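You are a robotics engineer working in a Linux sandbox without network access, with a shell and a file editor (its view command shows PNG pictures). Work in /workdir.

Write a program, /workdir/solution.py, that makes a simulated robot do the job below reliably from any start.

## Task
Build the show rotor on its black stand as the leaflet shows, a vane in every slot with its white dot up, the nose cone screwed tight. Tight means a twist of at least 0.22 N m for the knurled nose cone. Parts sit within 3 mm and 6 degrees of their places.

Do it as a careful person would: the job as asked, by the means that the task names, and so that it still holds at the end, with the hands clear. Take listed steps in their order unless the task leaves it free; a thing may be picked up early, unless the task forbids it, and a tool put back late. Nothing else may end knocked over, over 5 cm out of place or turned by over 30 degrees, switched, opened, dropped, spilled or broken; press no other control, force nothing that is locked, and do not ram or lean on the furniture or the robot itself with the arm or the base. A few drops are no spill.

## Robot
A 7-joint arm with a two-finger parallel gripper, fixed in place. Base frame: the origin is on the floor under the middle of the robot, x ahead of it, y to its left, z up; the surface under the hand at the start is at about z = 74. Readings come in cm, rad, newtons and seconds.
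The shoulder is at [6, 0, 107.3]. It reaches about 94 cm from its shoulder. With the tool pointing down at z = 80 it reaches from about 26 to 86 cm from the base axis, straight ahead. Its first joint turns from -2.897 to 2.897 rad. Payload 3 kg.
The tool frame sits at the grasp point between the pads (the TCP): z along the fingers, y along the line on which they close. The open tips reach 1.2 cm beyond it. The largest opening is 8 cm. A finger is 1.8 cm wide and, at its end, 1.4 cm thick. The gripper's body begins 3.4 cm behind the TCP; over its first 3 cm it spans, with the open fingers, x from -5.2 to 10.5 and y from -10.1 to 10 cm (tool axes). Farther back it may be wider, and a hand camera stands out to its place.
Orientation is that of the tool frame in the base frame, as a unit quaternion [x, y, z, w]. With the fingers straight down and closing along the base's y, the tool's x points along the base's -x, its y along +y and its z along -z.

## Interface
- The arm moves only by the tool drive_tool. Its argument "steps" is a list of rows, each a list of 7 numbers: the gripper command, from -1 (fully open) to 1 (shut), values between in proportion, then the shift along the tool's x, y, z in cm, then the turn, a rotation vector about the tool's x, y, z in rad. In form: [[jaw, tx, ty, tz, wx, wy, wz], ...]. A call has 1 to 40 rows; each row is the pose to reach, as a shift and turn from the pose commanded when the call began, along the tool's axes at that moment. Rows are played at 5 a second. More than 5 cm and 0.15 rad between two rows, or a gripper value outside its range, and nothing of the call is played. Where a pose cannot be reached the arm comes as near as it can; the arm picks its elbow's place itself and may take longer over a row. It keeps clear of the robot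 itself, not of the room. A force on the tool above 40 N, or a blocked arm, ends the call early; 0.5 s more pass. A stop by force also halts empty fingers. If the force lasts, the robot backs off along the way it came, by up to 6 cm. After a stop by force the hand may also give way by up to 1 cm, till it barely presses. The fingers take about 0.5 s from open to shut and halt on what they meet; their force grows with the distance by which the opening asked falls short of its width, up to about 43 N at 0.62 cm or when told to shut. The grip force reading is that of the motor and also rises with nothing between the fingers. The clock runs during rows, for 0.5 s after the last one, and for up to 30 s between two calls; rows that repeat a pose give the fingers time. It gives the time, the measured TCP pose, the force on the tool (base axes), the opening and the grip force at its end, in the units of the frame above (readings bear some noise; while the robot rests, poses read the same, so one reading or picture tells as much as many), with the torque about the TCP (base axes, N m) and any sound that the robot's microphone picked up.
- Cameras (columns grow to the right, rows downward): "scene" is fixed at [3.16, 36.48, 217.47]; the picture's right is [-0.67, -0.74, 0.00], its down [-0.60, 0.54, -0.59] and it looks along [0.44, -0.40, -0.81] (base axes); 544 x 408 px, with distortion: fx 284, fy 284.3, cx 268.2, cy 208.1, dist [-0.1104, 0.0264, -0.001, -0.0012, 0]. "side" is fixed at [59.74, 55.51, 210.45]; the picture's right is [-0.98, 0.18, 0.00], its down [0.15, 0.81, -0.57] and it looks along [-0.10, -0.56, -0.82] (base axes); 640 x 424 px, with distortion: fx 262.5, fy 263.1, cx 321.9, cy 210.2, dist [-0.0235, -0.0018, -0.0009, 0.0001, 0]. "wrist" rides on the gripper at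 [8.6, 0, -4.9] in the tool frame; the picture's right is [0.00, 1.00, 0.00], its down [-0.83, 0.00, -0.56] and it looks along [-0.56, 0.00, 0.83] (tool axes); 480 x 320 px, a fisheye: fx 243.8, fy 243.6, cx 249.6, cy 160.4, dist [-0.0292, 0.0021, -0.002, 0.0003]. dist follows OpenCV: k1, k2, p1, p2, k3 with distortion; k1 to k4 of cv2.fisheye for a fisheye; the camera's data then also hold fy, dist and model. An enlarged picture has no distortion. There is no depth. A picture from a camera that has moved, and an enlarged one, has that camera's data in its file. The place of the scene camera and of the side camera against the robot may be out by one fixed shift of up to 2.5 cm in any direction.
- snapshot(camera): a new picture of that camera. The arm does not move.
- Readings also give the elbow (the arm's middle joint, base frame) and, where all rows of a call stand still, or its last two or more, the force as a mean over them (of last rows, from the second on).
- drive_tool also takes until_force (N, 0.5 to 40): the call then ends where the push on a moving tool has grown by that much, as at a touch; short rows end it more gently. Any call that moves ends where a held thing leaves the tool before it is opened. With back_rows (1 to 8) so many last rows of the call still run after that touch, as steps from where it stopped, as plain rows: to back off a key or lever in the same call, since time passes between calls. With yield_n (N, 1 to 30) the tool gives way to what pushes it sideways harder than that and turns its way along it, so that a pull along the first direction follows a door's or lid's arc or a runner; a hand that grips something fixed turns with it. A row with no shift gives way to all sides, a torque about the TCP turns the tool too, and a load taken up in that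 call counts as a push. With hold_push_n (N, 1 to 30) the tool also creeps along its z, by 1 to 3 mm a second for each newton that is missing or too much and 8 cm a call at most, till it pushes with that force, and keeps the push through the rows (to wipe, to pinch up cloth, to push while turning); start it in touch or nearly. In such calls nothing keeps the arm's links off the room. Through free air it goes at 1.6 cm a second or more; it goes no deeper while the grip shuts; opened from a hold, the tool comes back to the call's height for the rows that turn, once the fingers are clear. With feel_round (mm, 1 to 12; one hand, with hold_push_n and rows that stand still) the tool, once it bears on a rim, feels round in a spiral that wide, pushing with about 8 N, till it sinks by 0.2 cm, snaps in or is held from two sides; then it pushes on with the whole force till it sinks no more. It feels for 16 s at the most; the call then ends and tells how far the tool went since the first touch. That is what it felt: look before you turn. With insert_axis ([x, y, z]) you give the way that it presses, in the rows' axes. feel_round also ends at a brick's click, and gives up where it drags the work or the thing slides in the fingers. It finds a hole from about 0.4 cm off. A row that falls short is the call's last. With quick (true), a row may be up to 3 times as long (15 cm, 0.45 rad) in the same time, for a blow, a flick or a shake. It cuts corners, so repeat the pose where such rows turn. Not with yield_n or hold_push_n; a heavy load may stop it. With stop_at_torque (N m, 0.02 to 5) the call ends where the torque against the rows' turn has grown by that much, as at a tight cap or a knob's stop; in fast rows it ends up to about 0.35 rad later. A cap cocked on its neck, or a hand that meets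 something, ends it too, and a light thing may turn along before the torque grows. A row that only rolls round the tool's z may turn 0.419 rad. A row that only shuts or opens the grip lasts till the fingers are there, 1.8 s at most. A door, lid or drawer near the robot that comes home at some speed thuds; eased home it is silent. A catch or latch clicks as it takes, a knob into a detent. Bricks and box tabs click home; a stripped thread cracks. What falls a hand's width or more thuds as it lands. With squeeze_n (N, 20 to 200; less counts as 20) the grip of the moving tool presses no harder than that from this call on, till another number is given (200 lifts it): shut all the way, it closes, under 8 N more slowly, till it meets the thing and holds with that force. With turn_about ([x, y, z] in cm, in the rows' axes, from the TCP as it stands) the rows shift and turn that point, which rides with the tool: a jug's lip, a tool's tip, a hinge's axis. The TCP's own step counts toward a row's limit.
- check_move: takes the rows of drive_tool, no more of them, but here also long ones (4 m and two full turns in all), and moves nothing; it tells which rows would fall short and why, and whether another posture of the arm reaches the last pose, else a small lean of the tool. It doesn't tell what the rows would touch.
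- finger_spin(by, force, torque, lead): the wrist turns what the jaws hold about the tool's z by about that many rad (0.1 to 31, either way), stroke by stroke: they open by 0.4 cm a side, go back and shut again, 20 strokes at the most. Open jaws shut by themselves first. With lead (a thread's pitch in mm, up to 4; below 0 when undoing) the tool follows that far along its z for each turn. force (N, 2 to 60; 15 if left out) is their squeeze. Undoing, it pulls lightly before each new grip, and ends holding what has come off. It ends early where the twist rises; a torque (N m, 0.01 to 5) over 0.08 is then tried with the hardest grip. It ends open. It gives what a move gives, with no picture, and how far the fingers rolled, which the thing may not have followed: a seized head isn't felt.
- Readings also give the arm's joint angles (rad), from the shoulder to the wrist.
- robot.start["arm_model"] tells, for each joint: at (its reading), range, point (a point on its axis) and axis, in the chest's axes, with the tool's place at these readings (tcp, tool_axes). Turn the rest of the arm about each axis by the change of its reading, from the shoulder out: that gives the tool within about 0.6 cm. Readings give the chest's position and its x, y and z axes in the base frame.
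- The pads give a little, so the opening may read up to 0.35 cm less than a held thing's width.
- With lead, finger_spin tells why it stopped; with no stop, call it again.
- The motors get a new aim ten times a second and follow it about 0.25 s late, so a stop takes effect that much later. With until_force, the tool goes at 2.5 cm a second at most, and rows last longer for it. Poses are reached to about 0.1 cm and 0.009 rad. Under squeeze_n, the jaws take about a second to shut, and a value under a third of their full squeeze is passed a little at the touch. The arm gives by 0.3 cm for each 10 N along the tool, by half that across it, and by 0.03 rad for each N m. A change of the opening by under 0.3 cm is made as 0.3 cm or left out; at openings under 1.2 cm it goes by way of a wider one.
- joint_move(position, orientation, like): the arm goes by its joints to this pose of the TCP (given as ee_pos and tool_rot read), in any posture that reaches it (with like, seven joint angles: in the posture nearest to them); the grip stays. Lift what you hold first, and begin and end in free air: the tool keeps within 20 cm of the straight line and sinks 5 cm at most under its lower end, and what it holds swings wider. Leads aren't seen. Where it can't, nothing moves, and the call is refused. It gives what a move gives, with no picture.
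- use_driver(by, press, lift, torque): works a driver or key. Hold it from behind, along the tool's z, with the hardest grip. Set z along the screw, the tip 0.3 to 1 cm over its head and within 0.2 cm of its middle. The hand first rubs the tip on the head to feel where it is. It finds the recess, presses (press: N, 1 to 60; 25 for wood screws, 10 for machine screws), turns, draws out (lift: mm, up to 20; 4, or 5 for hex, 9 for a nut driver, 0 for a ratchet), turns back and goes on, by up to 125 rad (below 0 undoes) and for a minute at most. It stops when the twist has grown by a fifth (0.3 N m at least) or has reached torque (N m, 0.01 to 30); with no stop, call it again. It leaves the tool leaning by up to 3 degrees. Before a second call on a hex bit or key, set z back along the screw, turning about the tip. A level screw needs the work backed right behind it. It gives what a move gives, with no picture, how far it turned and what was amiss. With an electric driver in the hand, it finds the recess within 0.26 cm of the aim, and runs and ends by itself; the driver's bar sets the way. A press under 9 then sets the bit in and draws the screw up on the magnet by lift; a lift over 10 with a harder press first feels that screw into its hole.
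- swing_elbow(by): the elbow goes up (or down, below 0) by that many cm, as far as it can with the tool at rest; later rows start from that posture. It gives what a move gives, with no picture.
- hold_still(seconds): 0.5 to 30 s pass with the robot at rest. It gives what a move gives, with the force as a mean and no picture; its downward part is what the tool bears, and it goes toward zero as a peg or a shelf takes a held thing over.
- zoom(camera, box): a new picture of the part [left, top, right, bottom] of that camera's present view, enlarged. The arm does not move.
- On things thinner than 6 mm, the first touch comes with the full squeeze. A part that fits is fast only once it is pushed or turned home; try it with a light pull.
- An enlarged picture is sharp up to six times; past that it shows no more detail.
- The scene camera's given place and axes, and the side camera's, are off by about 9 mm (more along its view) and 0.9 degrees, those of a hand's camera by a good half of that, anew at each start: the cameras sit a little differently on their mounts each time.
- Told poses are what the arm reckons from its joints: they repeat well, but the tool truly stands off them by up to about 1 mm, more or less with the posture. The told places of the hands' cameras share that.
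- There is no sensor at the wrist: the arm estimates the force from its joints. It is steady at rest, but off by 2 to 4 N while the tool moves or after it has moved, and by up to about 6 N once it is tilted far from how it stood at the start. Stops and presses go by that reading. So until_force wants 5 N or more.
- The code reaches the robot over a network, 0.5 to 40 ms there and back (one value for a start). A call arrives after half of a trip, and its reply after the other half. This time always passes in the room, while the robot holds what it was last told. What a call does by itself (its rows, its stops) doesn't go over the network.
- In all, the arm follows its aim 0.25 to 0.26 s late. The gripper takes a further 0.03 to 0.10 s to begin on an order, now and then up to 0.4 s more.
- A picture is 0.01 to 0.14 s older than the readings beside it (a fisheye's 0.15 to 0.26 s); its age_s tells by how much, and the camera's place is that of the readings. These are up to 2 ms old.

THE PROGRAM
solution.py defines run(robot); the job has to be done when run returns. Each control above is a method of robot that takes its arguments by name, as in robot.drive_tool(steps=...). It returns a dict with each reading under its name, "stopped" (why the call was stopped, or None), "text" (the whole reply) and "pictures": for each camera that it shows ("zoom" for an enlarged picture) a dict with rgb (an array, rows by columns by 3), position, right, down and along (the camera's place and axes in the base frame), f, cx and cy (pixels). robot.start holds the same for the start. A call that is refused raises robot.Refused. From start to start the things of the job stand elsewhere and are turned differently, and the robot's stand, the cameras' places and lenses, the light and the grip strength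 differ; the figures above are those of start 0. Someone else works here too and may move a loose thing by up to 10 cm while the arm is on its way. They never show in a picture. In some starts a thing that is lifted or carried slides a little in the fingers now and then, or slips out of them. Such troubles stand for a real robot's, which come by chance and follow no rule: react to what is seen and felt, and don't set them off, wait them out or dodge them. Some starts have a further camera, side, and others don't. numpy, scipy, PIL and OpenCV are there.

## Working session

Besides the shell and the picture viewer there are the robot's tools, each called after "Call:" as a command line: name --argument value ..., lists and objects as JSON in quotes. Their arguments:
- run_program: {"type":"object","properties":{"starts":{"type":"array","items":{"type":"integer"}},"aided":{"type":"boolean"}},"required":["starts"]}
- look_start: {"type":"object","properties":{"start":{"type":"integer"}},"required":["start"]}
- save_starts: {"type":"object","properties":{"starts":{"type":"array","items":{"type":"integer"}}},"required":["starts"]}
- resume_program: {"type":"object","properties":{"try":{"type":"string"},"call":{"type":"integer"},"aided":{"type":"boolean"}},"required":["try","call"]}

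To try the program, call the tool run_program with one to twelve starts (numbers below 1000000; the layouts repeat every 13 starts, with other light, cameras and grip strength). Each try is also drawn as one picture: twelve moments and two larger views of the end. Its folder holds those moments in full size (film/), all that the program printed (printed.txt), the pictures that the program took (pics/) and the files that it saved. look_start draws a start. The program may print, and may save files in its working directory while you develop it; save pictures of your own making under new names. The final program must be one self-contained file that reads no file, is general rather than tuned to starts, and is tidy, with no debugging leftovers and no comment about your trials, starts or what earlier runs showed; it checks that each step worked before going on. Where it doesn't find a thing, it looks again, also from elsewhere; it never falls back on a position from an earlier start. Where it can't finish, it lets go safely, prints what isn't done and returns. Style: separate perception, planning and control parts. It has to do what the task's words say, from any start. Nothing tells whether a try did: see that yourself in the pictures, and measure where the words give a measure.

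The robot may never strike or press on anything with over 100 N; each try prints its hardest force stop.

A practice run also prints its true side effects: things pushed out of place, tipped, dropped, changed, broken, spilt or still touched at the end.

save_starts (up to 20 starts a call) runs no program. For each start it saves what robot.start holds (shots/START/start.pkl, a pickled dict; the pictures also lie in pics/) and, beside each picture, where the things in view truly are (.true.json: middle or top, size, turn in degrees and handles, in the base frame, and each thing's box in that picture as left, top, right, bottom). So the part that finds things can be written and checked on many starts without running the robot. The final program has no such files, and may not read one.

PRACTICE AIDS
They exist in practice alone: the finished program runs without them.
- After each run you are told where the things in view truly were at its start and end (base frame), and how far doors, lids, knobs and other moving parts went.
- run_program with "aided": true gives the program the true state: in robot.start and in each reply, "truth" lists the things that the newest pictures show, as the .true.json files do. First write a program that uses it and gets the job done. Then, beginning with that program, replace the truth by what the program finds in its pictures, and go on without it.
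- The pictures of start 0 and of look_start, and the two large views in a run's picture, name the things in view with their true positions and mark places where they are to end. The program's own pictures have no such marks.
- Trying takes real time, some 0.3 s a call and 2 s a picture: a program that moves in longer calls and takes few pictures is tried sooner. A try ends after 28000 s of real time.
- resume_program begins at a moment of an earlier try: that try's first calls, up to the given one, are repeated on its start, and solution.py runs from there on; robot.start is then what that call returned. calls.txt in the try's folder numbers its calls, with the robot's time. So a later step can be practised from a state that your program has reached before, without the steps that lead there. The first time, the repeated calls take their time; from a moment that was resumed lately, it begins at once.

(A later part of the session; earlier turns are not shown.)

```bash
cd /workdir && cat src/p4_finding.py
```

```text
# ======================================================================================================
# Perception: finding the things on the table
# ======================================================================================================


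@dataclass(eq=False)
class Thing:
    shape: Shape
    pose: np.ndarray
    measured: bool = False

    @property
    def middle(self):
        return point_of(self.pose, self.shape.middle)

    @property
    def cloud(self):
        return moved(self.pose, self.shape.cloud)


def resting(shape, poses, height):
    """The poses raised or lowered until the shape's lowest point is at this height."""
    lowest = moved(poses, shape.edges[:, 0])[..., 2].min(axis=-1)
    return shift(np.multiply.outer(height - lowest, Z)) @ poses


def blueness(view):
    """+1 where the picture has a vane's blue, -1 where it clearly has not."""
    red, _, blue = np.moveaxis(view.blurred(1) / view.lens.cast, 2, 0)
    return np.clip(((blue - red) / (blue + red + 12) - 0.17) / 0.08, -1, 1)


def paleness(view):
    """+1 where the picture is much lighter than the table, -1 where it is not."""
    light = view.blurred(1).max(axis=2)
    return np.clip((light / np.percentile(light, 40) - 1.4) / 0.2, -1, 1)


def glint(view):
    """How much brighter than their surroundings and than the table small spots are, like the cone's highlight."""
    light, cm = np.log(view.blurred(1).mean(axis=2) + 10), view.focal / 50
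    around = cv2.morphologyEx(light, cv2.MORPH_OPEN, cv2.getStructuringElement(cv2.MORPH_ELLIPSE, [int(4.5 * cm) | 1] * 2))
    return np.clip(cv2.GaussianBlur(light - np.maximum(around, np.median(light)), (0, 0), 0.6 * cm), 1e-3, 0.7)


def dot_evidence(view, vane, others=()):
    """+1 if the view shows the white dot where a vane at this pose has it, -1 if it shows none there, else 0."""
    spots = moved(vane, DOT + ring(np.vstack([circle(0.12, 4), [(0.45, 0), (0.6, 0), (-0.33, 0.3), (-0.33, -0.3)]]), 0))
    if unit(view.eye - spots[0]) @ vane[:3, 2] < 0.25 or not unscreened(view, spots, others).all():
        return 0
    dot, around = np.median(sample(view.blurred(1), view.project(spots)[None])[0, :, 0].reshape(2, 4), axis=1)
    return 1 if dot > 1.1 * around + 12 else -int(around < 200)


class Ground:
    """A level square of cells round a point, onto which pictures are laid."""

    def __init__(self, centre, reach, cell):
        self.centre, self.cell, self.half = np.asarray(centre, float), cell, int(reach / cell)
        steps = np.arange(-self.half, self.half + 1) * cell
        self.points = self.centre + np.stack(np.meshgrid(steps, steps, [0], indexing="ij"), axis=-1)[:, :, 0]

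    def shadows(self, clouds, eye):
        """For each cloud, the cells in front of which the eye sees it."""
        x, y, z = np.moveaxis(clouds - eye.astype(np.float32), 2, 0)
        start = ((eye - self.centre) / self.cell).tolist()
        stretch = -start[2] / np.minimum(z, -0.1)
        i, j = (np.clip(ray * stretch + (begin + self.half + 1.5), 0, 2 * self.half + 2).astype(int)
                for ray, begin in zip((x, y), start))
        masks = np.zeros((len(clouds), 2 * self.half + 3, 2 * self.half + 3), np.uint8)
        masks[np.arange(len(clouds))[:, None], i, j] = 1
        return masks[:, 1:-1, 1:-1]

    def outline_of(self, thing, eye):
        """The cells that a thing covers, with a little to spare."""
        mask = self.shadows(thing.cloud[None], eye)[0]
        size = int((2.5 if thing.shape is LEAFLET else 0.5) / self.cell) | 1
        mask = cv2.morphologyEx(mask, cv2.MORPH_CLOSE, np.ones((size + 2, size + 2)))
        return cv2.dilate(mask, np.ones((3, 3))) > 0

    def lay(self, view, image):
        """The picture's values at the cells, and which cells it shows."""
        return sample(image, view.project(self.points)), view.shows(self.points)

    def evidence(self, views, colour, others):
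        """One map of a colour for each view; 0 where the view shows nothing, or one of the other things."""
        maps = []
        for view in views:
            values, shown = self.lay(view, colour(view))
            for other in others:
                shown &= ~self.outline_of(other, view.eye)
            maps.append((values * shown).astype(np.float32))
        return np.array(maps)

    def peaks(self, values, apart_by, count):
        """The places of the highest values, and those values."""
        tops = np.argwhere((values == ndimage.maximum_filter(values, int(2 * apart_by / self.cell) + 1)) & (values > 0))
        tops = tops[np.argsort(-values[tuple(tops.T)])[:count]]
        return self.points[tuple(tops.T)], values[tuple(tops.T)]


def slide(shape, poses, views, colour, others, centre, reach, cell):
    """Slides each pose, which stands at the centre, to where its silhouette covers most of a colour and
    leaves least round it. Gives the poses, best first, and the best one's balance (1 if it is all that colour)."""
    stencil = Ground(centre, 1.5 * shape.radius, cell)
    ground = Ground(centre, 1.5 * shape.radius + reach, cell)
    views = [view for view in views if view.shows(ground.points[::4, ::4]).any()]
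    if not views:
        return poses, 0.0
    clouds, maps = moved(poses, shape.surface(0.7 * cell)).astype(np.float32), ground.evidence(views, colour, others)
    spectrum, masks, padded = 0, [], [fft.next_fast_len(len(maps[0]), True)] * 2
    for view, evidence in zip(views, maps):
        masks.append(np.array([cv2.morphologyEx(mask, cv2.MORPH_CLOSE, np.ones((3, 3)))
                               for mask in stencil.shadows(clouds, view.eye)], np.float32))
        stencils = 1.5 * masks[-1] - 0.5 * np.array([cv2.dilate(mask, np.ones((5, 5))) for mask in masks[-1]])
        spectrum += fft.rfft2(evidence, padded) * fft.rfft2(stencils, padded).conj()
    steps = 2 * (ground.half - stencil.half) + 1
    scores = fft.irfft2(spectrum, padded)[:, :steps, :steps]
    flat = scores.reshape(len(poses), -1)
    corners = np.column_stack(np.unravel_index(flat.argmax(axis=1), scores.shape[1:]))
    order = np.argsort(-flat.max(axis=1))
    (i, j), size = corners[order[0]], 2 * stencil.half + 1
    covered = maps[:, i:i + size, j:j + size] * np.array([mask[order[0]] for mask in masks])
    slid = shift(ring((corners - ground.half + stencil.half) * cell, 0)) @ poses
    return slid[order], covered.sum() / (np.abs(covered).sum() + 2 / cell ** 2)


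class Stain:
    """A vane's colour round a place in one picture, on a coarse grid, with the depth of what may hide it."""
    SIZE, CELL = 56, 0.22

    def __init__(self, view, place, others):
        self.view, self.step = view, self.CELL / view.pixel_size(place)
        self.corner = view.project(place) - self.step * self.SIZE / 2
        pixels = self.corner + self.step * (0.5 + np.stack(np.indices([self.SIZE] * 2), axis=2))
        self.depth = sample(np.minimum(view.hand_depth, 999).astype(np.float32), pixels / 4 - 0.5)
        colour = sample(cv2.GaussianBlur(blueness(view), (0, 0), 0.3 * self.step), pixels)
        colour[np.any((pixels < 0) | (pixels > view.size), axis=2)] = 0
        for other in others:
            cells, depths = self.cells(other.pose[None], other.shape.surface(0.15))
            np.minimum.at(self.depth.ravel(), cells, depths + 0.3)
            covered = np.bincount(cells.ravel(), minlength=colour.size).reshape(colour.shape) > 0
            colour[ndimage.binary_dilation(covered) & (colour > 0) & (other.shape is not STAND)] *= other.shape is not VANE
        self.colour = np.pad(colour[1:-1, 1:-1], 1).ravel()

    def cells(self, poses, points):
        """For each pose, the cells that its points fall in, and their depths."""
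        pixels, depths = self.view.project_many(poses, points)
        i, j = np.clip((pixels - self.corner.astype(np.float32)) / self.step, 0, self.SIZE - 1).astype(int).transpose(2, 0, 1)
        return i * self.SIZE + j, depths

    def cover(self, poses):
        """How much of the colour a vane covers at each pose, less what it covers of other colours."""
        cells, depths = self.cells(poses, VANE.surface(0.25))
        masks = np.zeros((len(poses), self.colour.size), np.float32)
        masks[np.arange(len(poses))[:, None], cells * (depths < self.depth.ravel()[cells])] = 1
        return masks @ self.colour


def tumble(views, place, others):
    """Poses, turned in any way, in which a vane near the place best explains the blue in the views."""
    stains, random = [Stain(view, place, others) for view in views], np.random.default_rng(0)

    def cover(poses):
        return sum(stain.cover(poses @ shift(-VANE.middle)) for stain in stains)

    poses = pose(Rotation.random(4000, random).as_matrix(), place + random.normal(size=(4000, 3)) * 0.8)
    for size, count in zip(np.geomspace(0.6, 0.08, 14), np.geomspace(150, 24, 14).astype(int)):
        poses = np.repeat(np.array(distinct(poses[np.argsort(-cover(poses))], count, max(size, 0.25))), 1200 // count, axis=0)
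        shakes = random.normal(size=(len(poses), 6)) * size * [1, 1, 1, 0.35, 0.35, 0.35]
        shakes[::1200 // count] = 0
        poses = pose(rotation(shakes[:, 3:]) @ poses[:, :3, :3], poses[:, :3, 3] + shakes[:, :3])
    for found in distinct(poses[np.argsort(-cover(poses))], 6):
        yield from found @ shift(-VANE.middle) @ np.array([np.eye(4), TURNED_OVER])


def glints(views, centre, reach, others):
    """Likely places of the cone, on the centre's level, and how bright its highlight is at each."""
    ground = Ground(centre + 3.2 * Z, reach, 0.3)
    maps = ground.evidence(views, glint, others)
    places, brightness = ground.peaks(ndimage.gaussian_filter(mean_seen(maps), 2), 3, 5)
    return places - 3.2 * Z, brightness


def mean_seen(maps):
    """The mean of some maps of evidence over those that show each cell."""
    return np.maximum(maps, 0).sum(axis=0) / np.maximum(np.sum(maps != 0, axis=0), 2)


def ring_votes(rings, views, centre, reach, others):
    """Likely places, on the centre's level, of a thing with these level rings (radius, height)."""
    votes = 0
    for radius, height in rings:
        ground = Ground(centre + height * Z, reach, 0.3)
        offsets = Ground(np.zeros(3), radius + 1, 0.3).points
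        band = np.exp(-0.5 * ((np.linalg.norm(offsets, axis=2) - radius) / 0.25) ** 2)
        kernels = level(2 * heading(offsets)) * (band / band.sum())[..., None]
        trend = 0
        for view in views:
            colours, shown = ground.lay(view, view.blurred(1))
            for other in others:
                shown &= ~ground.outline_of(other, view.eye)
            trend += doubled_normals(*np.gradient(colours, axis=(0, 1)), 8) * shown[..., None]
        votes += sum(cv2.filter2D(trend[..., k], -1, kernels[..., k]) for k in (0, 1))
    return ground.peaks(votes, 2, 5)[0] - height * Z


RINGS = {STAND: [(6.15, 0.9), (3, FLANGE_TOP)], DISC: [(4.5, DISC_TOP), (1.85, HUB_TOP)],
         PLATE: [(4.3, 0.2), (2.37, PLATE_TOP)]}
ON_TABLE = (0.5, 0.5, 0.05, 0.003, 0.003, 0.2)
NEARLY_LEVEL = (0.5, 0.5, 0.1, 0.01, 0.01, 0.2)
ON_STAND = (0.05, 0.05, 0.05, 0.002, 0.002, 0.02)
IN_HAND = (0.2, 0.2, 0.2, 0.05, 0.05, 0.05)
ANYHOW = (0.5, 0.5, 0.5, 0.2, 0.2, 0.2)
SURE = {DISC: 0.5, VANE: 0.5, PLATE: 0.45, CONE: 0.4}
TURNED_OVER = shift(VANE_HEIGHT * Z) @ spin(X, np.pi)


class Scene:
    """What is known to be on the table. `rotor` holds the stand and the parts that are mounted on it; `doubts`
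    holds the places where a close look did not show what was expected."""

    def __init__(self):
        self.table = 74.0
        self.rotor, self.loose, self.furniture, self.doubts = [], [], [], []

    @property
    def stand(self):
        return self.rotor[0]

    @property
    def things(self):
        return self.rotor + self.loose + self.furniture

    def besides(self, thing):
        return [other for other in self.things if other is not thing]

    def on_table(self, point):
        return np.array([point[0], point[1], self.table])

    def screens(self, thing=None):
        """The things whose place in a picture says nothing about a vane's colour."""
        return [other for other in self.besides(thing) if other.shape not in (HOLDER, STAND)]

    def doubt(self, thing):
        return 0.15 * sum(np.linalg.norm((place - thing.middle)[:2]) < 2.5 for place in self.doubts)

    def find_round(self, shape, views, centre, reach):
        """The best place for a round thing near the centre, and its support."""
        others, best = [other for other in self.things if other.shape is not HOLDER], (None, 0)
        if shape is CONE:
            places, merits = glints(views, self.on_table(centre), reach, self.things)
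        else:
            places, merits = ring_votes(RINGS[shape], views, self.on_table(centre), reach, others), np.zeros(5)
        for place, merit in zip(places, merits):
            near = [view for view in views if view.shows(place[None])[0]]
            for guess in scan(shape, near, upright(place), 1.2, np.pi / SLOTS * (shape is DISC), count=2) if near else ():
                found, support = fit(shape, near, guess, ON_TABLE, COARSE, others)
                thing = Thing(shape, found)
                best = best_of([best, (thing, support + merit - self.doubt(thing))])
        return best

    def find_pale(self, shape, views, yaws, cell):
        """The best place for a holder or the leaflet in the work area, and its balance of colour."""
        found, reach = upright(self.on_table(self.stand.middle)), 42
        for turns in (yaws, np.radians(np.arange(-9, 10, 3))):
            poses, balance = slide(shape, found @ spin(Z, turns), views, paleness, self.furniture, found[:3, 3], reach, cell)
            found, reach = poses[0], 6
        turns = [found, found @ spin(Z, np.pi)] if shape is HOLDER else [found]
        fits = [fit(shape, views, turn, ON_TABLE, (0.6, 0.4) + COARSE, self.furniture) for turn in turns]
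        return Thing(shape, best_of(fits)[0]), balance

    def match_vane(self, views, place, rolls, cell, known=None):
        """Poses of a vane near the place, best first, and the balance of colour."""
        centre = self.on_table(place) + 1.1 * Z
        yaws, rolls = spread(np.radians(np.arange(0, 360, 12)), np.radians(rolls))
        poses = resting(VANE, shift(centre) @ spin(Z, yaws) @ spin(X, rolls) @ shift(-VANE.middle), self.table)
        return slide(VANE, poses, views, blueness, self.screens(known), centre, 3, cell)

    def find_vanes(self, views, centre, reach, count):
        """Adds the likeliest vanes near the centre to the loose things."""
        ground, balances = Ground(self.on_table(centre) + 1.1 * Z, reach, 0.4), {}
        maps = ground.evidence(views, blueness, self.screens())
        while sum(balance > 0.3 for balance in balances.values()) < count and len(balances) < count + 4:
            places, strength = ground.peaks(ndimage.gaussian_filter(mean_seen(maps), 3), 3, 1)
            if not len(places) or strength[0] < 0.06:
                break
            poses, balance = self.match_vane(views, places[0], (0, 25, -25, 90, -90), 0.25)
            vane = Thing(VANE, poses[0])
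            maps *= ~np.array([ground.outline_of(vane, view.eye) for view in views])
            maps *= np.linalg.norm(ground.points - places[0], axis=2) > 1
            self.loose.append(vane)
            balances[vane] = balance - 2 * self.doubt(vane)
        for rank, vane in enumerate(sorted(balances, key=balances.get, reverse=True)):
            if rank >= count or balances[vane] < -0.2:
                self.loose.remove(vane)

    def find_furniture(self, views):
        self.furniture = []
        away = heading(self.stand.middle - np.mean([view.eye for view in views], axis=0))
        searches = [(LEAFLET, away + np.radians(np.arange(-100, 101, 10)), 1.0)]
        for shape, yaws, cell in searches + 2 * [(HOLDER, np.radians(np.arange(0, 180, 10)), 0.5)]:
            thing, balance = self.find_pale(shape, views, yaws, cell)
            if balance > 0.1:
                self.furniture.append(thing)

    def find_parts(self, views, wanted):
        """Looks afresh for the loose parts; `wanted` lists their shapes."""
        self.loose = []
        self.find_vanes(views, self.stand.middle, 55, wanted.count(VANE))
        for shape in (PLATE, DISC, CONE):
            if shape in wanted:
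                thing, support = self.find_round(shape, views, self.stand.middle, 55)
                if support > 0.3:
                    self.loose.append(thing)

    def near(self, thing, reach):
        """The other things that may stand before this one in a picture from close by."""
        return [other for other in self.besides(thing) if other.shape not in (HOLDER, LEAFLET)
                and np.linalg.norm(other.middle - thing.middle) < reach + other.shape.radius]

    def guesses(self, thing, view, others):
        """Poses that a loose thing may have in a close view, the likeliest first."""
        shape = thing.shape
        turn = {VANE: 0.2, DISC: np.pi / SLOTS}.get(shape, 0)
        yield from scan(shape, [view], thing.pose, 1.2, turn, others, count=1 if shape is VANE else 3)
        if shape is VANE:
            poses, balance = self.match_vane([view], thing.middle, np.arange(-75, 91, 15), 0.15, thing)
            for guess in distinct(poses, 3 * (balance > 0.3)):
                yield from (scan(VANE, [view], turned, 0.4, 0.1, others)[0] for turned in (guess, guess @ TURNED_OVER))
        else:
            yield from scan(shape, [view], thing.pose, 0.6, turn, others, count=3)

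    def inspect(self, thing, view):
        """Measures a loose thing in a close view; tells whether it is about where it was thought to be."""
        others, freedom = self.near(thing, 8), ANYHOW if thing.shape is VANE else NEARLY_LEVEL
        found, support = identify(thing.shape, view, self.guesses(thing, view, others), freedom, others)
        if support < SURE[thing.shape]:
            return False
        if thing.shape is DISC:
            found, _ = best_of([fit(DISC, [view], found @ spin(Z, 2 * np.pi * k / SLOTS), freedom, FINE[-2:], others)
                                for k in range(SLOTS // 2)])
        thing.pose, thing.measured = found, True
        return True


def distinct(poses, count, angle=0.4):
    """The first few poses that are turned clearly apart."""
    chosen = []
    while len(poses) and len(chosen) < count:
        chosen.append(poses[0])
        poses = poses[np.sum(poses[:, :3, :3] * poses[0, :3, :3], axis=(1, 2)) < 1 + 2 * np.cos(angle)]
    return chosen


def identify(shape, view, guesses, freedom, others, best=(None, 0)):
    """The pose that the view bears out best, found from the guesses, and its support. A vane's dot decides
    which way up it is."""
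    for guess in guesses:
        if best[1] > WELL_SUPPORTED:
            break
        best = best_of([fit(shape, [view], guess, freedom, COARSE + FINE, others), best])
    found, support = refit(shape, [view], *best, freedom, others)
    if shape is VANE and dot_evidence(view, found @ TURNED_OVER, others) > dot_evidence(view, found, others):
        return fit(VANE, [view], found @ TURNED_OVER, IN_HAND, FINE, others)
    return found, support


def mostly_hidden(shape, supposed, view, others):
    return len(seen_edges(shape, supposed, view, 0.2, others)[0]) < 0.35 * len(seen_edges(shape, supposed, view, 0.2, ())[0])


def measure_held(shape, view, expected, others):
    """The pose of the part in the fingers, or None if the view does not show it there. It may be at one of the
    expected poses, or have slid and turned between the pads."""
    def guesses():
        pads = view.tool[:3, [2, 0, 1]].T
        for guess in expected:
            yield from scan(shape, [view], guess, 0.8, 0.2, others, pads)
            yield from scan(shape, [view], guess, 0.6, 0.25 * (shape is not CONE), others)
        for angle in (0, 0.35, -0.35, 0.7, -0.7, 1.1, -1.1):
            turned = view.tool @ spin(Y, angle) @ inverse(view.tool) @ expected[0]
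            yield from scan(shape, [view], shift(-0.5 * Z) @ turned, 1.5, 0.2, others, pads)

    if mostly_hidden(shape, expected[0], view, others):
        return expected[0]
    found, support = fit(shape, [view], expected[0], IN_HAND, COARSE[2:] + FINE, others)
    as_expected = np.less(apart(found, expected[0]), (0.25, 0.07)).all() and support > SURE[shape]
    found, support = identify(shape, view, guesses(), ANYHOW, others, (found, support + 0.1 * as_expected))
    return found if support > SURE[shape] else None


def sits_on(seat, shape, view, others):
    """The pose of a mounted part if the view shows it on its seat, else None. A vane hangs a little."""
    guess = seat @ shift(1.7 * X) @ spin(Y, 0.1 * (shape is VANE)) @ shift(-1.7 * X)
    found, support = identify(shape, view, (), IN_HAND, others, fit(shape, [view], guess, IN_HAND, COARSE[2:] + FINE, others))
    distance = np.linalg.norm(point_of(found, shape.middle) - point_of(guess, shape.middle))
    return found if support > SURE[shape] and distance < 0.4 and lean_of(found) < 0.3 else None
```

```bash
cd /workdir && cat src/p5_planning.py src/p6_control.py
```

```text
# ======================================================================================================
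# Planning
# ======================================================================================================

ORDER = [DISC] + [VANE] * SLOTS + [PLATE, CONE]
OPEN = 8.0
STRETCHED_ELBOW = 0.55
ELBOW_SWINGS = (0, 0.45, -0.45, 0.85, -0.85)
HOVER = 7.0
CLEAR = {DISC: 6.0, VANE: 2.15, PLATE: 3.2, CONE: 1.15}
HUB_FOOT = {DISC: DISC_TOP, PLATE: 0.37, CONE: 0}
DETOUR = 4.0


class Kinematics:
    """The arm's geometry from the start readings; every method works on batches of postures."""

    def __init__(self, start):
        model = start["arm_model"]
        chest = pose(np.array(start["chest axes"]).T, start["chest position"])
        self.zero = np.array(model["at"])
        self.low, self.high = np.array(model["range"]).T
        self.points = moved(chest, model["point"])
        self.axes = unit(np.array(model["axis"]) @ chest[:3, :3].T)
        self.tool = chest @ pose(np.array(model["tool_axes"]).T, model["tcp"])
        self.shoulder = self.points[0]

    def forward(self, q):
        """Tool poses, and the points and axes of the joints."""
        total = np.tile(np.eye(4), (len(q), 1, 1))
        points, axes = np.empty((2, len(q), 7, 3))
        for j in range(7):
            points[:, j] = total[:, :3, :3] @ self.points[j] + total[:, :3, 3]
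            axes[:, j] = total[:, :3, :3] @ self.axes[j]
            turn = rotation(np.outer(q[:, j] - self.zero[j], self.axes[j]))
            total = total @ pose(turn, self.points[j] - turn @ self.points[j])
        return total @ self.tool, points, axes

    def solve(self, goals, q, rounds=25):
        """Postures for tool poses, found from q with the elbow swung as it is there, and which reach their pose."""
        q = np.array(np.broadcast_to(q, (len(goals), 7)))
        todo, reached = np.arange(len(q)), np.zeros(len(q), bool)
        for _ in range(rounds):
            tool, points, axes = self.forward(q[todo])
            error = difference(goals[todo], tool) / [30, 30, 30, 1, 1, 1]
            jacobian = np.concatenate([np.cross(axes, tool[:, None, :3, 3] - points) / 30, axes], axis=2)
            jacobian[:, 2] = 0
            gram = jacobian.transpose(0, 2, 1) @ jacobian + 1e-3 * np.eye(6)
            step = (jacobian @ np.linalg.solve(gram, error[..., None]))[..., 0]
            q[todo] += step / np.maximum(1, np.abs(step).max(axis=1, keepdims=True) / 0.4)
            q[:, 3] = np.maximum(q[:, 3], STRETCHED_ELBOW)
            reached[todo] = np.abs(error).max(axis=1) < 1e-3
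            todo = np.flatnonzero(~reached)
            if not len(todo):
                break
        return q, reached

    def leeway(self, q):
        return np.minimum(q - self.low, self.high - q).min(axis=-1)

    def follow(self, goals, q):
        """Postures for tool poses close to that of q, and whether the arm gets to all of them."""
        postures, reached = self.solve(np.asarray(goals), q)
        return postures, reached.all() and self.leeway(postures).min() > 0.04 and np.abs(postures - q).max() < 1.3

    def raised(self, q, height):
        """The postures changed so that the tool is at least about this high, as far as the joints allow."""
        tools = self.forward(q)[0]
        rise = height - tools[:, 2, 3]
        higher = self.solve(shift(np.outer(rise, Z)) @ tools, q)[0]
        return np.where(rise[:, None] > 1, np.clip(higher, self.low + 0.08, self.high - 0.08), q)

    def postures(self, tools):
        """Elbow-up postures for tool poses, and how awkward each is (infinite where out of reach)."""
        index, swing = spread(np.arange(len(tools)), ELBOW_SWINGS)
        bearing = heading(tools[index, :3, 3] - self.shoulder)
        q = np.tile([0, 0.4, 0, 1.9, 0, 0.6, 0], (len(index), 1))
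        q[:, 0], q[:, 2], q[:, 6] = bearing - swing, swing, np.pi + bearing - heading(tools[index, :3, 0])
        q, reached = self.solve(tools[index], q)
        q[:, 6] = (q[:, 6] - self.low[6]) % (2 * np.pi) + self.low[6]
        leeway = self.leeway(q)
        cost = 0.4 * np.abs(swing) + 2 * np.maximum(0, [0.35 - leeway, 0.9 - q[:, 3], 0.25 - np.abs(q[:, 5])]).sum(axis=0)
        cost = np.where(reached & (leeway > 0.12) & (np.abs(q[:, 4]) < 1.7), cost, np.inf).reshape(len(tools), -1)
        return q.reshape(len(tools), -1, 7)[np.arange(len(tools)), cost.argmin(axis=1)], cost.min(axis=1)


class Space:
    """The room that the hand has among some things, above the table."""

    def __init__(self, things, table):
        points = np.vstack([moved(thing.pose, thing.shape.surface(0.8 if thing.shape is LEAFLET else 0.25))
                            for thing in things] + [np.zeros((1, 3))])
        self.table, self.points = table, np.ascontiguousarray(points[np.argsort(points[:, 2])].T, np.float32)
        self.tall = cKDTree(np.vstack([points[points[:, 2] > table + 11], np.zeros(3)]))

    def room(self, tools, boxes, most=2.0):
        """The least distance, up to `most`, between things or table and boxes that ride with the tool."""
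        def gaps(points, low, high):
            return np.maximum(low[:, None] - points, points - high[:, None]).max(axis=0)

        boxes, least = boxes.astype(np.float32), most
        for tool in np.asarray(tools, np.float32):
            lowest = tool[2, 3] + (boxes * tool[2, :3]).min(axis=1).sum(axis=1).min()
            near = tool[:3, :3].T @ (self.points[:, np.searchsorted(self.points[2], lowest - most):] - tool[:3, 3:])
            near = near.compress(gaps(near, boxes.min(axis=(0, 1)), boxes.max(axis=(0, 1))) < most, axis=1)
            least = min(least, 2.5 * (lowest - self.table), *(gaps(near, *box).min(initial=most) for box in boxes))
        return float(least)

    def forearm_clear(self, points):
        """Whether the forearm stays off the tall things, for the joints' points of some postures."""
        return self.tall.query(np.linspace(points[:, 3], points[:, 5], 6))[0].min() > 8


def padded_hand(width, load=None):
    """The hand's boxes, those of its body with a margin, and one round the points of what it holds."""
    boxes = hand_boxes(width)
    boxes[2 * len(FINGER_BOXES):] += [[-0.25], [0.25]]
    return boxes if load is None else np.concatenate([boxes, [[load.min(axis=0), load.max(axis=0)]]])


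def released(width):
    """The opening at which the jaws are clear of what they held."""
    return float(np.clip(width + 1.2, 1.7, OPEN))


def viewpoint(lens, target, distance, yaw, pitch, aside=0.0):
    """The tool pose that shows the target at this distance, `aside` rad to the right of the picture's middle."""
    tool = fingers_down(yaw, pitch)
    return shift(target - point_of(tool @ lens.mount, distance * unit((np.tan(aside), 0, 1)))) @ tool


def plan_route(kinematics, space, start, goal, boxes):
    """The postures to swing through from one posture to another: up, across as low as is free, and down."""
    def room(first, last):
        tools, points, _ = kinematics.forward(np.linspace(first, last, 4 + int(10 * np.abs(last - first).max())))
        return space.room(tools, boxes) if space.forearm_clear(points) else -np.inf

    ends = np.array([start, goal])
    allowed = [min(0.3, space.room([tool], boxes) - 0.15) for tool in kinematics.forward(ends)[0]]
    for needed in (1.2, 0.4):
        for height in space.table + np.array([0, 13, 17, 23, 32, 42]):
            first, last = kinematics.raised(ends, height)
            if room(first, last) > needed and room(start, first) > allowed[0] and room(last, goal) > allowed[1]:
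                legs = 1 + int(np.abs(last - first)[:2].max() / 1.2)
                stops = np.vstack([start, np.linspace(first, last, legs + 1), goal])
                return stops[1:][np.abs(np.diff(stops, axis=0)).max(axis=1) > 1e-3]
    return None


@dataclass
class Plan:
    """A pose for the tool, the pose from which it comes with the arm's posture there, and the jaws' opening."""
    tool: np.ndarray
    hover: np.ndarray
    joints: np.ndarray
    width: float
    cost: float


def cheapest(kinematics, hovers, costs, assess):
    """The best plan among some whose hover poses are given. `assess(index, joints)` gives one of the plans with
    its further cost, or None; it is only asked about those that are in reach and can still win."""
    best = None
    for chunk in np.array_split(np.argsort(costs, kind="stable"), 1 + len(costs) // 60):
        if best and costs[chunk[0]] >= best.cost:
            break
        postures, awkward = kinematics.postures(hovers[chunk])
        for k in np.argsort(costs[chunk] + awkward):
            cost = costs[chunk[k]] + awkward[k]
            plan = assess(chunk[k], postures[k]) if cost < (best.cost if best else np.inf) else None
            if plan:
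                plan.cost += cost
                best = plan if not best or plan.cost < best.cost else best
    return best


def tightness(room):
    """The cost of working with little room round the hand."""
    return np.interp(room, [0.12, 0.25, 0.5], [5, 1, 0]) if room > 0.12 else np.inf


def tip_drop(tools):
    """How far the fingertips reach below the tool's point when they are nearly shut."""
    return np.abs(tools[..., 2, :3]) @ (0.9, 1.6, 1.2)


def hub_grasps(thing, table):
    """Tool poses that take a round part across its hub, and their costs."""
    yaw, pitch = spread(np.radians(np.arange(0, 360, 15)), np.radians([0, 12, -12, 24, 35, 45]))
    tools = fingers_down(yaw, pitch)
    above = HUB_FOOT[thing.shape] + 0.25 + tip_drop(tools)
    tools[:, :3, 3] = moved(thing.pose, np.outer(above, Z))
    return tools, 4 * np.abs(pitch), np.zeros(len(tools), bool)


def vane_grasps(vane, table):
    """Tool poses that take a vane by its blade, by its platform or lengthwise, their costs, and which of them
    are on the blade."""
    lean = lean_of(vane.pose)
    lying = 0.8 < lean < np.pi - 0.8
    rows = [(side, along, skew) for side in (np.pi, 0) for along in ((0.9,) if lying else (2.75, 4.0, 1.42))
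            for skew in np.radians([0, 15, -15, 30, -30])]
    rows += [(side, VANE_LENGTH / 2, skew) for side in (np.pi / 2, -np.pi / 2) for skew in np.radians([0, 12, -12])]
    row, pitch, roll, raised = spread(np.arange(len(rows)), np.radians([12, 0, 24, 36, 48, -12, -24]),
                                      np.radians([0, 15, -15]), [0, 0.45])
    side, along, skew = np.array(rows)[row].T
    tools = fingers_down(heading(vane.pose[:3, 0]) + side + skew, pitch) @ spin(X, roll)
    places = moved(vane.pose, np.outer(along, X) + Z * VANE_HEIGHT / 2)
    places[:, 2] = np.maximum(table, places[:, 2] - 1.2) + 0.25 + raised + tip_drop(tools)
    tools[:, :3, 3] = places
    lengthwise, on_blade = along == VANE_LENGTH / 2, (along == 2.75) | (along == 4.0)
    costs = 3 * np.abs(skew) * (1 + lengthwise) + 4 * np.abs(roll) + 2 * raised + 0.6 * (along == 4.0)
    if lean < 0.8:
        direct = on_blade & (side == np.pi) & (pitch >= 0) & (pitch < 0.5)
        return tools, costs + np.abs(pitch - 0.2) + 0.6 * (pitch == 0) + DETOUR * ~direct + 0.5 * lengthwise, on_blade
    from_dot_side = -tools[:, :3, 2] @ vane.pose[:3, 2] > 0.3 if lying else True
    turns_up = lengthwise & ((pitch > 0.8) | (pitch < -0.4)) & from_dot_side
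    return tools, costs + DETOUR + (DETOUR + np.abs(pitch)) * ~turns_up, on_blade


def any_grasps(thing, table):
    """Tool poses that get some hold on a thing, however it lies; as for vane_grasps."""
    yaw, pitch, roll = spread(np.radians(np.arange(0, 360, 12)), np.radians([0, 15, -15, -28, 30, 45, 58]), np.radians([0, 16, -16]))
    turns = fingers_down(yaw, pitch) @ spin(X, roll)
    skew = np.arcsin(np.abs(np.clip(turns[:, :3, 1] @ thing.pose[:3, 0 if thing.shape is VANE else 2], -1, 1)))
    if thing.shape is VANE:
        holds = [((along, 0, VANE_HEIGHT / 2), skew, 0.8) for along in (0.6, 1.4, 2.75, 4.0, 5.6)]
        holds.append((VANE.middle, np.pi / 2 - skew, 0.3))
    else:
        holds = [(Z * (HUB_FOOT[thing.shape] + 1.2), skew, 0.2)]
    tools, costs = [], []
    for point, off, allowed in holds:
        for back in (0, 0.7):
            held = shift(point_of(thing.pose, point)) @ turns @ shift(-back * Z)
            held[:, 2, 3] = np.maximum(held[:, 2, 3], table + 0.2 + tip_drop(held))
            tools.append(held[off < allowed])
            costs.append((3 * DETOUR + 3 * off / allowed + np.abs(pitch) + 3 * np.abs(roll) + back)[off < allowed])
    return np.concatenate(tools), np.concatenate(costs), np.zeros(sum(map(len, costs)), bool)


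def pinch(tool, thing, on_blade):
    """The tool centred on what lies between its fingers, and the width of that."""
    points = moved(inverse(tool), thing.cloud)
    if on_blade:
        along = tool[:3, :3].T @ thing.pose[:3, 0]
        root = points[(thing.shape.cloud[:, 0] < 1.61) & (points[:, 2] < 1.4), 0]
        slid = along * max(0, 1.12 + np.max(root * np.sign(along[0]), initial=-9)) / abs(along[0])
        tool, points = tool @ shift(slid), points - slid
    across = points[(np.abs(points[:, 0]) < 1.0) & (points[:, 2] < 1.3), 1]
    if len(across) < 10:
        return tool, np.inf
    return tool @ shift(Y * (across.max() + across.min()) / 2), np.ptp(across)


def squared(shape, grip):
    """The pose in the tool frame that a part takes when the pads press it flat."""
    if shape is not VANE:
        return grip
    along = inverse(grip)[0, 3]
    faces = grip[:3, :3] @ rotation(X * blade_twist(along + 0.33) * (along > PLATFORM_END + 0.5))
    normal = grip[:3, 0] if abs(grip[1, 0]) > 0.7 else faces[:, 1 + np.abs(faces[1, 1:]).argmax()]
    turn = np.cross(normal * np.sign(normal[1]), Y)
    return pose(rotation(unit(turn) * np.arcsin(np.linalg.norm(turn)))) @ grip


def fit_to_mount(shape, grip):
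    """Whether a part that lies so in the fingers can be put in its place under the camera's eye."""
    tool = inverse(grip)
    pitch, roll = np.arcsin(tool[2, :2])
    if tool[2, 2] > -0.8 or pitch < -0.15:
        return False
    if shape is VANE:
        return tool[0, 0] < -0.8 and abs(roll) < 0.3 and 2.4 < tool[0, 3] < 4.8
    return shape is not CONE or (tool[2, 2] < -0.998 and np.linalg.norm(grip[:2, 3]) < 0.2)


def seats_on(rotor):
    """The poses in which the next part may sit on the parts that are mounted."""
    shape = ORDER[len(rotor) - 1]
    if shape is DISC:
        return rotor[0].pose @ shift(FLANGE_TOP * Z) @ spin(Z, np.array([0, np.pi]))
    if shape is VANE:
        slots = rotor[1].pose @ spin(Z, 2 * np.pi * np.arange(SLOTS) / SLOTS) @ shift((SLOT_RADIUS + 0.035, 0, SLOT_FLOOR))
        return np.array([slot for slot in slots if all(apart(slot, vane.pose)[0] > 1 for vane in rotor[2:])][:1])
    height = SLOT_FLOOR + VANE_HEIGHT + PLATE_TOP * (shape is CONE)
    return rotor[1].pose @ shift(height * Z) @ spin(Z, np.radians(np.arange(0, 360, 15)))


def finished(rotor):
    """The rotor as it will be."""
    rotor = list(rotor)
    for shape in ORDER[len(rotor) - 1:]:
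        rotor.append(Thing(shape, seats_on(rotor)[0]))
    return rotor


def plan_seat(kinematics, space, shape, grip, seats, width):
    """The best of the tool poses that put a held part on one of its seats."""
    tools, boxes = seats @ inverse(grip), padded_hand(released(width))
    hovers, inward = shift((CLEAR[shape] + 2.5) * Z) @ tools, heading(kinematics.shoulder - seats[0, :3, 3])

    def assess(k, joints):
        cost = tightness(space.room([tools[k], shift(2 * Z) @ tools[k]], boxes, 0.5))
        if np.isfinite(cost) and kinematics.follow(tools[[k]], joints)[1]:
            return Plan(tools[k], hovers[k], joints, width, cost)
        return None

    return cheapest(kinematics, hovers, 0.1 * (1 - np.cos(heading(tools[:, :3, 0]) - inward)), assess)


def plan_grasp(kinematics, space, thing, seats=None, failed=(), like=None, grasps=None):
    """The best way to take a thing; one that lets it go straight to one of the seats costs less than DETOUR.
    Tool poses like the failed ones are shunned, and those turned like a given one preferred."""
    tools, costs, on_blade = (grasps or (vane_grasps if thing.shape is VANE else hub_grasps))(thing, space.table)
    itself, inward = Space([thing], -np.inf), heading(kinematics.shoulder - thing.middle)
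    bias = 0.1 * (1 - np.cos(heading(tools[:, :3, 0]) - inward)) + (0 if like is None else apart(tools, like)[1] > 0.45)
    bias += sum(3.0 * (np.array(apart(tools, tool)).T < (1.0, 0.3)).all(axis=1) for tool in failed)

    def assess(k, joints):
        tool, span = pinch(tools[k], thing, on_blade[k])
        way = tool @ shift(np.outer([0, -1.5, -3.5, -HOVER], Z))
        options = []
        for width in np.clip([span + 1.3, span + 0.7], 1.5, OPEN) if span < OPEN - 0.6 else ():
            if space.room(way[:1], padded_hand(width), 0.2) > 0.12 and itself.room(way[:1], hand_boxes(width), 0.1) > 0.08:
                options.append((tightness(space.room(way, padded_hand(width), 0.5)) + 0.3 * len(options), width))
        cost, width = min(options, default=(np.inf, 0))
        if np.isinf(cost):
            return None
        postures, reached = kinematics.follow([way[-1], tool], joints)
        if not reached or not space.forearm_clear(kinematics.forward(postures)[1]):
            return None
        grip = squared(thing.shape, inverse(tool) @ thing.pose)
        if seats is not None and costs[k] < DETOUR and not (
                fit_to_mount(thing.shape, grip) and plan_seat(kinematics, space, thing.shape, grip, seats, span)):
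            cost += DETOUR
        return Plan(tool, way[-1], postures[0], width, cost)

    return cheapest(kinematics, tools @ shift(-HOVER * Z), costs + bias, assess)


def at_ease(plan, thing):
    """Whether a grasp is there, and hardly costlier than it has to be for a thing that lies so."""
    return plan is not None and plan.cost < DETOUR * (1 if lean_of(thing.pose) < 0.8 else 2) * (thing.shape is VANE) + 1.5


def free_spot(kinematics, scene, space):
    """A clear place on the table beside the stand, in easy reach."""
    spots = Ground(scene.on_table(scene.stand.middle), 27, 1.5).points.reshape(-1, 3)
    from_stand, from_arm = (np.linalg.norm((spots - at)[:, :2], axis=1) for at in (scene.stand.middle, kinematics.shoulder))
    clear = np.minimum(cKDTree(space.points[:2].T).query(spots[:, :2])[0], from_stand - 11)
    merit = np.minimum(clear, 10) - 0.1 * from_stand - 0.5 * np.maximum(0, np.abs(from_arm - 48) - 10)
    return spots[np.where(from_stand < 27, merit, -np.inf).argmax()]


def plan_rest(kinematics, space, shape, grip, spot, width):
    """The best tool pose that sets a held part down at the spot: upright if the grip allows, or tilted so little
    that it rights itself; else on another side, and at worst just as it hangs from the fingers."""
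    rolls = [0, 90, -90, 180] if shape is VANE else [0]
    yaws = np.radians(np.arange(0, 360, 20))
    yaw, roll, tilt = spread(yaws, np.radians(rolls), np.radians([0, 7, -7, 14, -14, 21, -21]))
    turns = np.concatenate([spin(Z, yaw) @ spin(X, roll + tilt), fingers_down(yaws) @ pose(grip[:3, :3])])
    tools = resting(shape, shift(spot) @ turns @ shift(-shape.middle), space.table) @ inverse(grip)
    costs = 4 * np.abs(roll) + 8 * np.abs(tilt) + 0.3 * (1 - np.cos(yaw - heading(spot - kinematics.shoulder)))
    costs, boxes = np.r_[costs, np.full(len(yaws), 20)], padded_hand(released(width))
    hovers, usable = shift(4 * Z) @ tools, np.flatnonzero(tools[:, 2, 2] < -0.55)

    def hard_to_take(k):
        if k >= len(yaw):
            return False
        settled = resting(shape, shift(spot) @ spin(Z, yaw[k]) @ spin(X, roll[k]) @ shift(-shape.middle), space.table)
        again = plan_grasp(kinematics, space, Thing(shape, settled))
        return again is None or again.cost > 1.5 + DETOUR * (roll[k] != 0)

    def assess(index, joints):
        k = usable[index]
        for drop in (0, 0.2, 0.4, 0.8, 1.5):
            tool = shift(drop * Z) @ tools[k]
            if space.room([tool, tool @ shift(-HOVER * Z)], boxes, 0.5) > 0.15 and kinematics.follow([tool], joints)[1]:
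                return Plan(tool, hovers[k], joints, width, 2 * drop + 6 * (drop > 0.5) + 2 * hard_to_take(k))
        return None

    return cheapest(kinematics, hovers[usable], costs[usable], assess)
# ======================================================================================================
# Control
# ======================================================================================================


class Setback(Exception):
    """A step did not go as planned."""


class Arm:
    """The robot's calls in terms of poses. `tool` is the pose as read, `aim` the pose as commanded."""

    def __init__(self, robot):
        self.robot = robot
        self.jaw = -1.0
        self._read(robot.start)
        self.aim = self.tool

    def _read(self, reply):
        self.reply = reply
        self.tool = pose(Rotation.from_quat(reply["tool_rot"]).as_matrix(), reply["ee_pos"])
        self.joints = np.array(reply["joint angles"])
        self.width = reply["width"]
        self.force = np.array(reply["force"])

    @property
    def gripping(self):
        return self.jaw == 1 and self.width > 0.12

    def _settle(self, goal):
        """Whether the last call ended at its goal; if not, the aim is taken from the readings."""
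        distance, angle = apart(goal, self.tool)
        arrived = not self.reply["stopped"] and distance < 0.35 and angle < 0.03
        self.aim = goal if arrived else self.tool
        return arrived

    def _rows(self, goals, step):
        rows, last = [], np.zeros(6)
        for goal in goals:
            twist = difference(inverse(self.aim) @ goal, np.eye(4))
            change = twist - last
            count = int(max(np.linalg.norm(change[:3]) / step, np.linalg.norm(change[3:]) / min(0.14, step / 8))) + 1
            rows += [[self.jaw, *(last + change * k / count).tolist()] for k in range(1, count + 1)]
            last = twist
        return rows

    def line(self, *goals, step=4.0, **options):
        """Goes straight through the poses, by at most `step` a row, and rests at the last."""
        rows = self._rows(goals, step)
        while len(rows) > 38:
            step *= 1.2
            rows = self._rows(goals, step)
        self._read(self.robot.drive_tool(steps=rows + rows[-1:], **options))
        return self._settle(goals[-1])

    def swing(self, goal, joints):
        """Goes by the joints to a pose, in the posture nearest to the given one."""
        self._read(self.robot.joint_move(position=goal[:3, 3].tolist(), like=joints.tolist(),
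                                         orientation=Rotation.from_matrix(goal[:3, :3]).as_quat().tolist()))
        return self._settle(goal)

    def expect(self, arrived):
        if not arrived:
            raise Setback(f"the arm did not arrive ({(self.reply['stopped'] or 'it fell short').split(';')[0]})")

    def reach(self, *goals, step=4.0):
        """Goes straight through the poses, all the way."""
        self.expect(self.line(*goals, step=step))

    def withdraw(self, goal, step=2.0):
        """Goes straight towards a pose, as far as the joints allow."""
        self.expect(self.line(goal, step=step) or not self.reply["stopped"])

    def jaws(self, width, **options):
        self.jaw = float(np.clip(1 - 2 * width / OPEN, -1, 1))
        self._read(self.robot.drive_tool(steps=[[self.jaw, 0, 0, 0, 0, 0, 0]] * 3, **options))

    def screw(self, angle, torque, lead):
        """Turns what the jaws hold, following its thread, and opens them. Tells how far they rolled, and whether
        the twist stopped them."""
        self._read(self.robot.finger_spin(by=angle, force=25, torque=torque, lead=lead))
        self.aim, self.jaw = self.tool, 1 - 2 * self.width / OPEN
        return self.reply["fingers rolled"], bool(self.reply["stopped"])

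    def twists(self, step, count):
        """Rolls the tool clockwise step by step, and yields the torque read against it after each step."""
        for _ in range(count):
            self.line(self.aim @ spin(Z, step))
            yield -self.tool[:3, 2] @ self.reply["torque"]

    def enlarge(self, box):
        return self.robot.zoom(camera="wrist", box=box)["pictures"]["zoom"]
```

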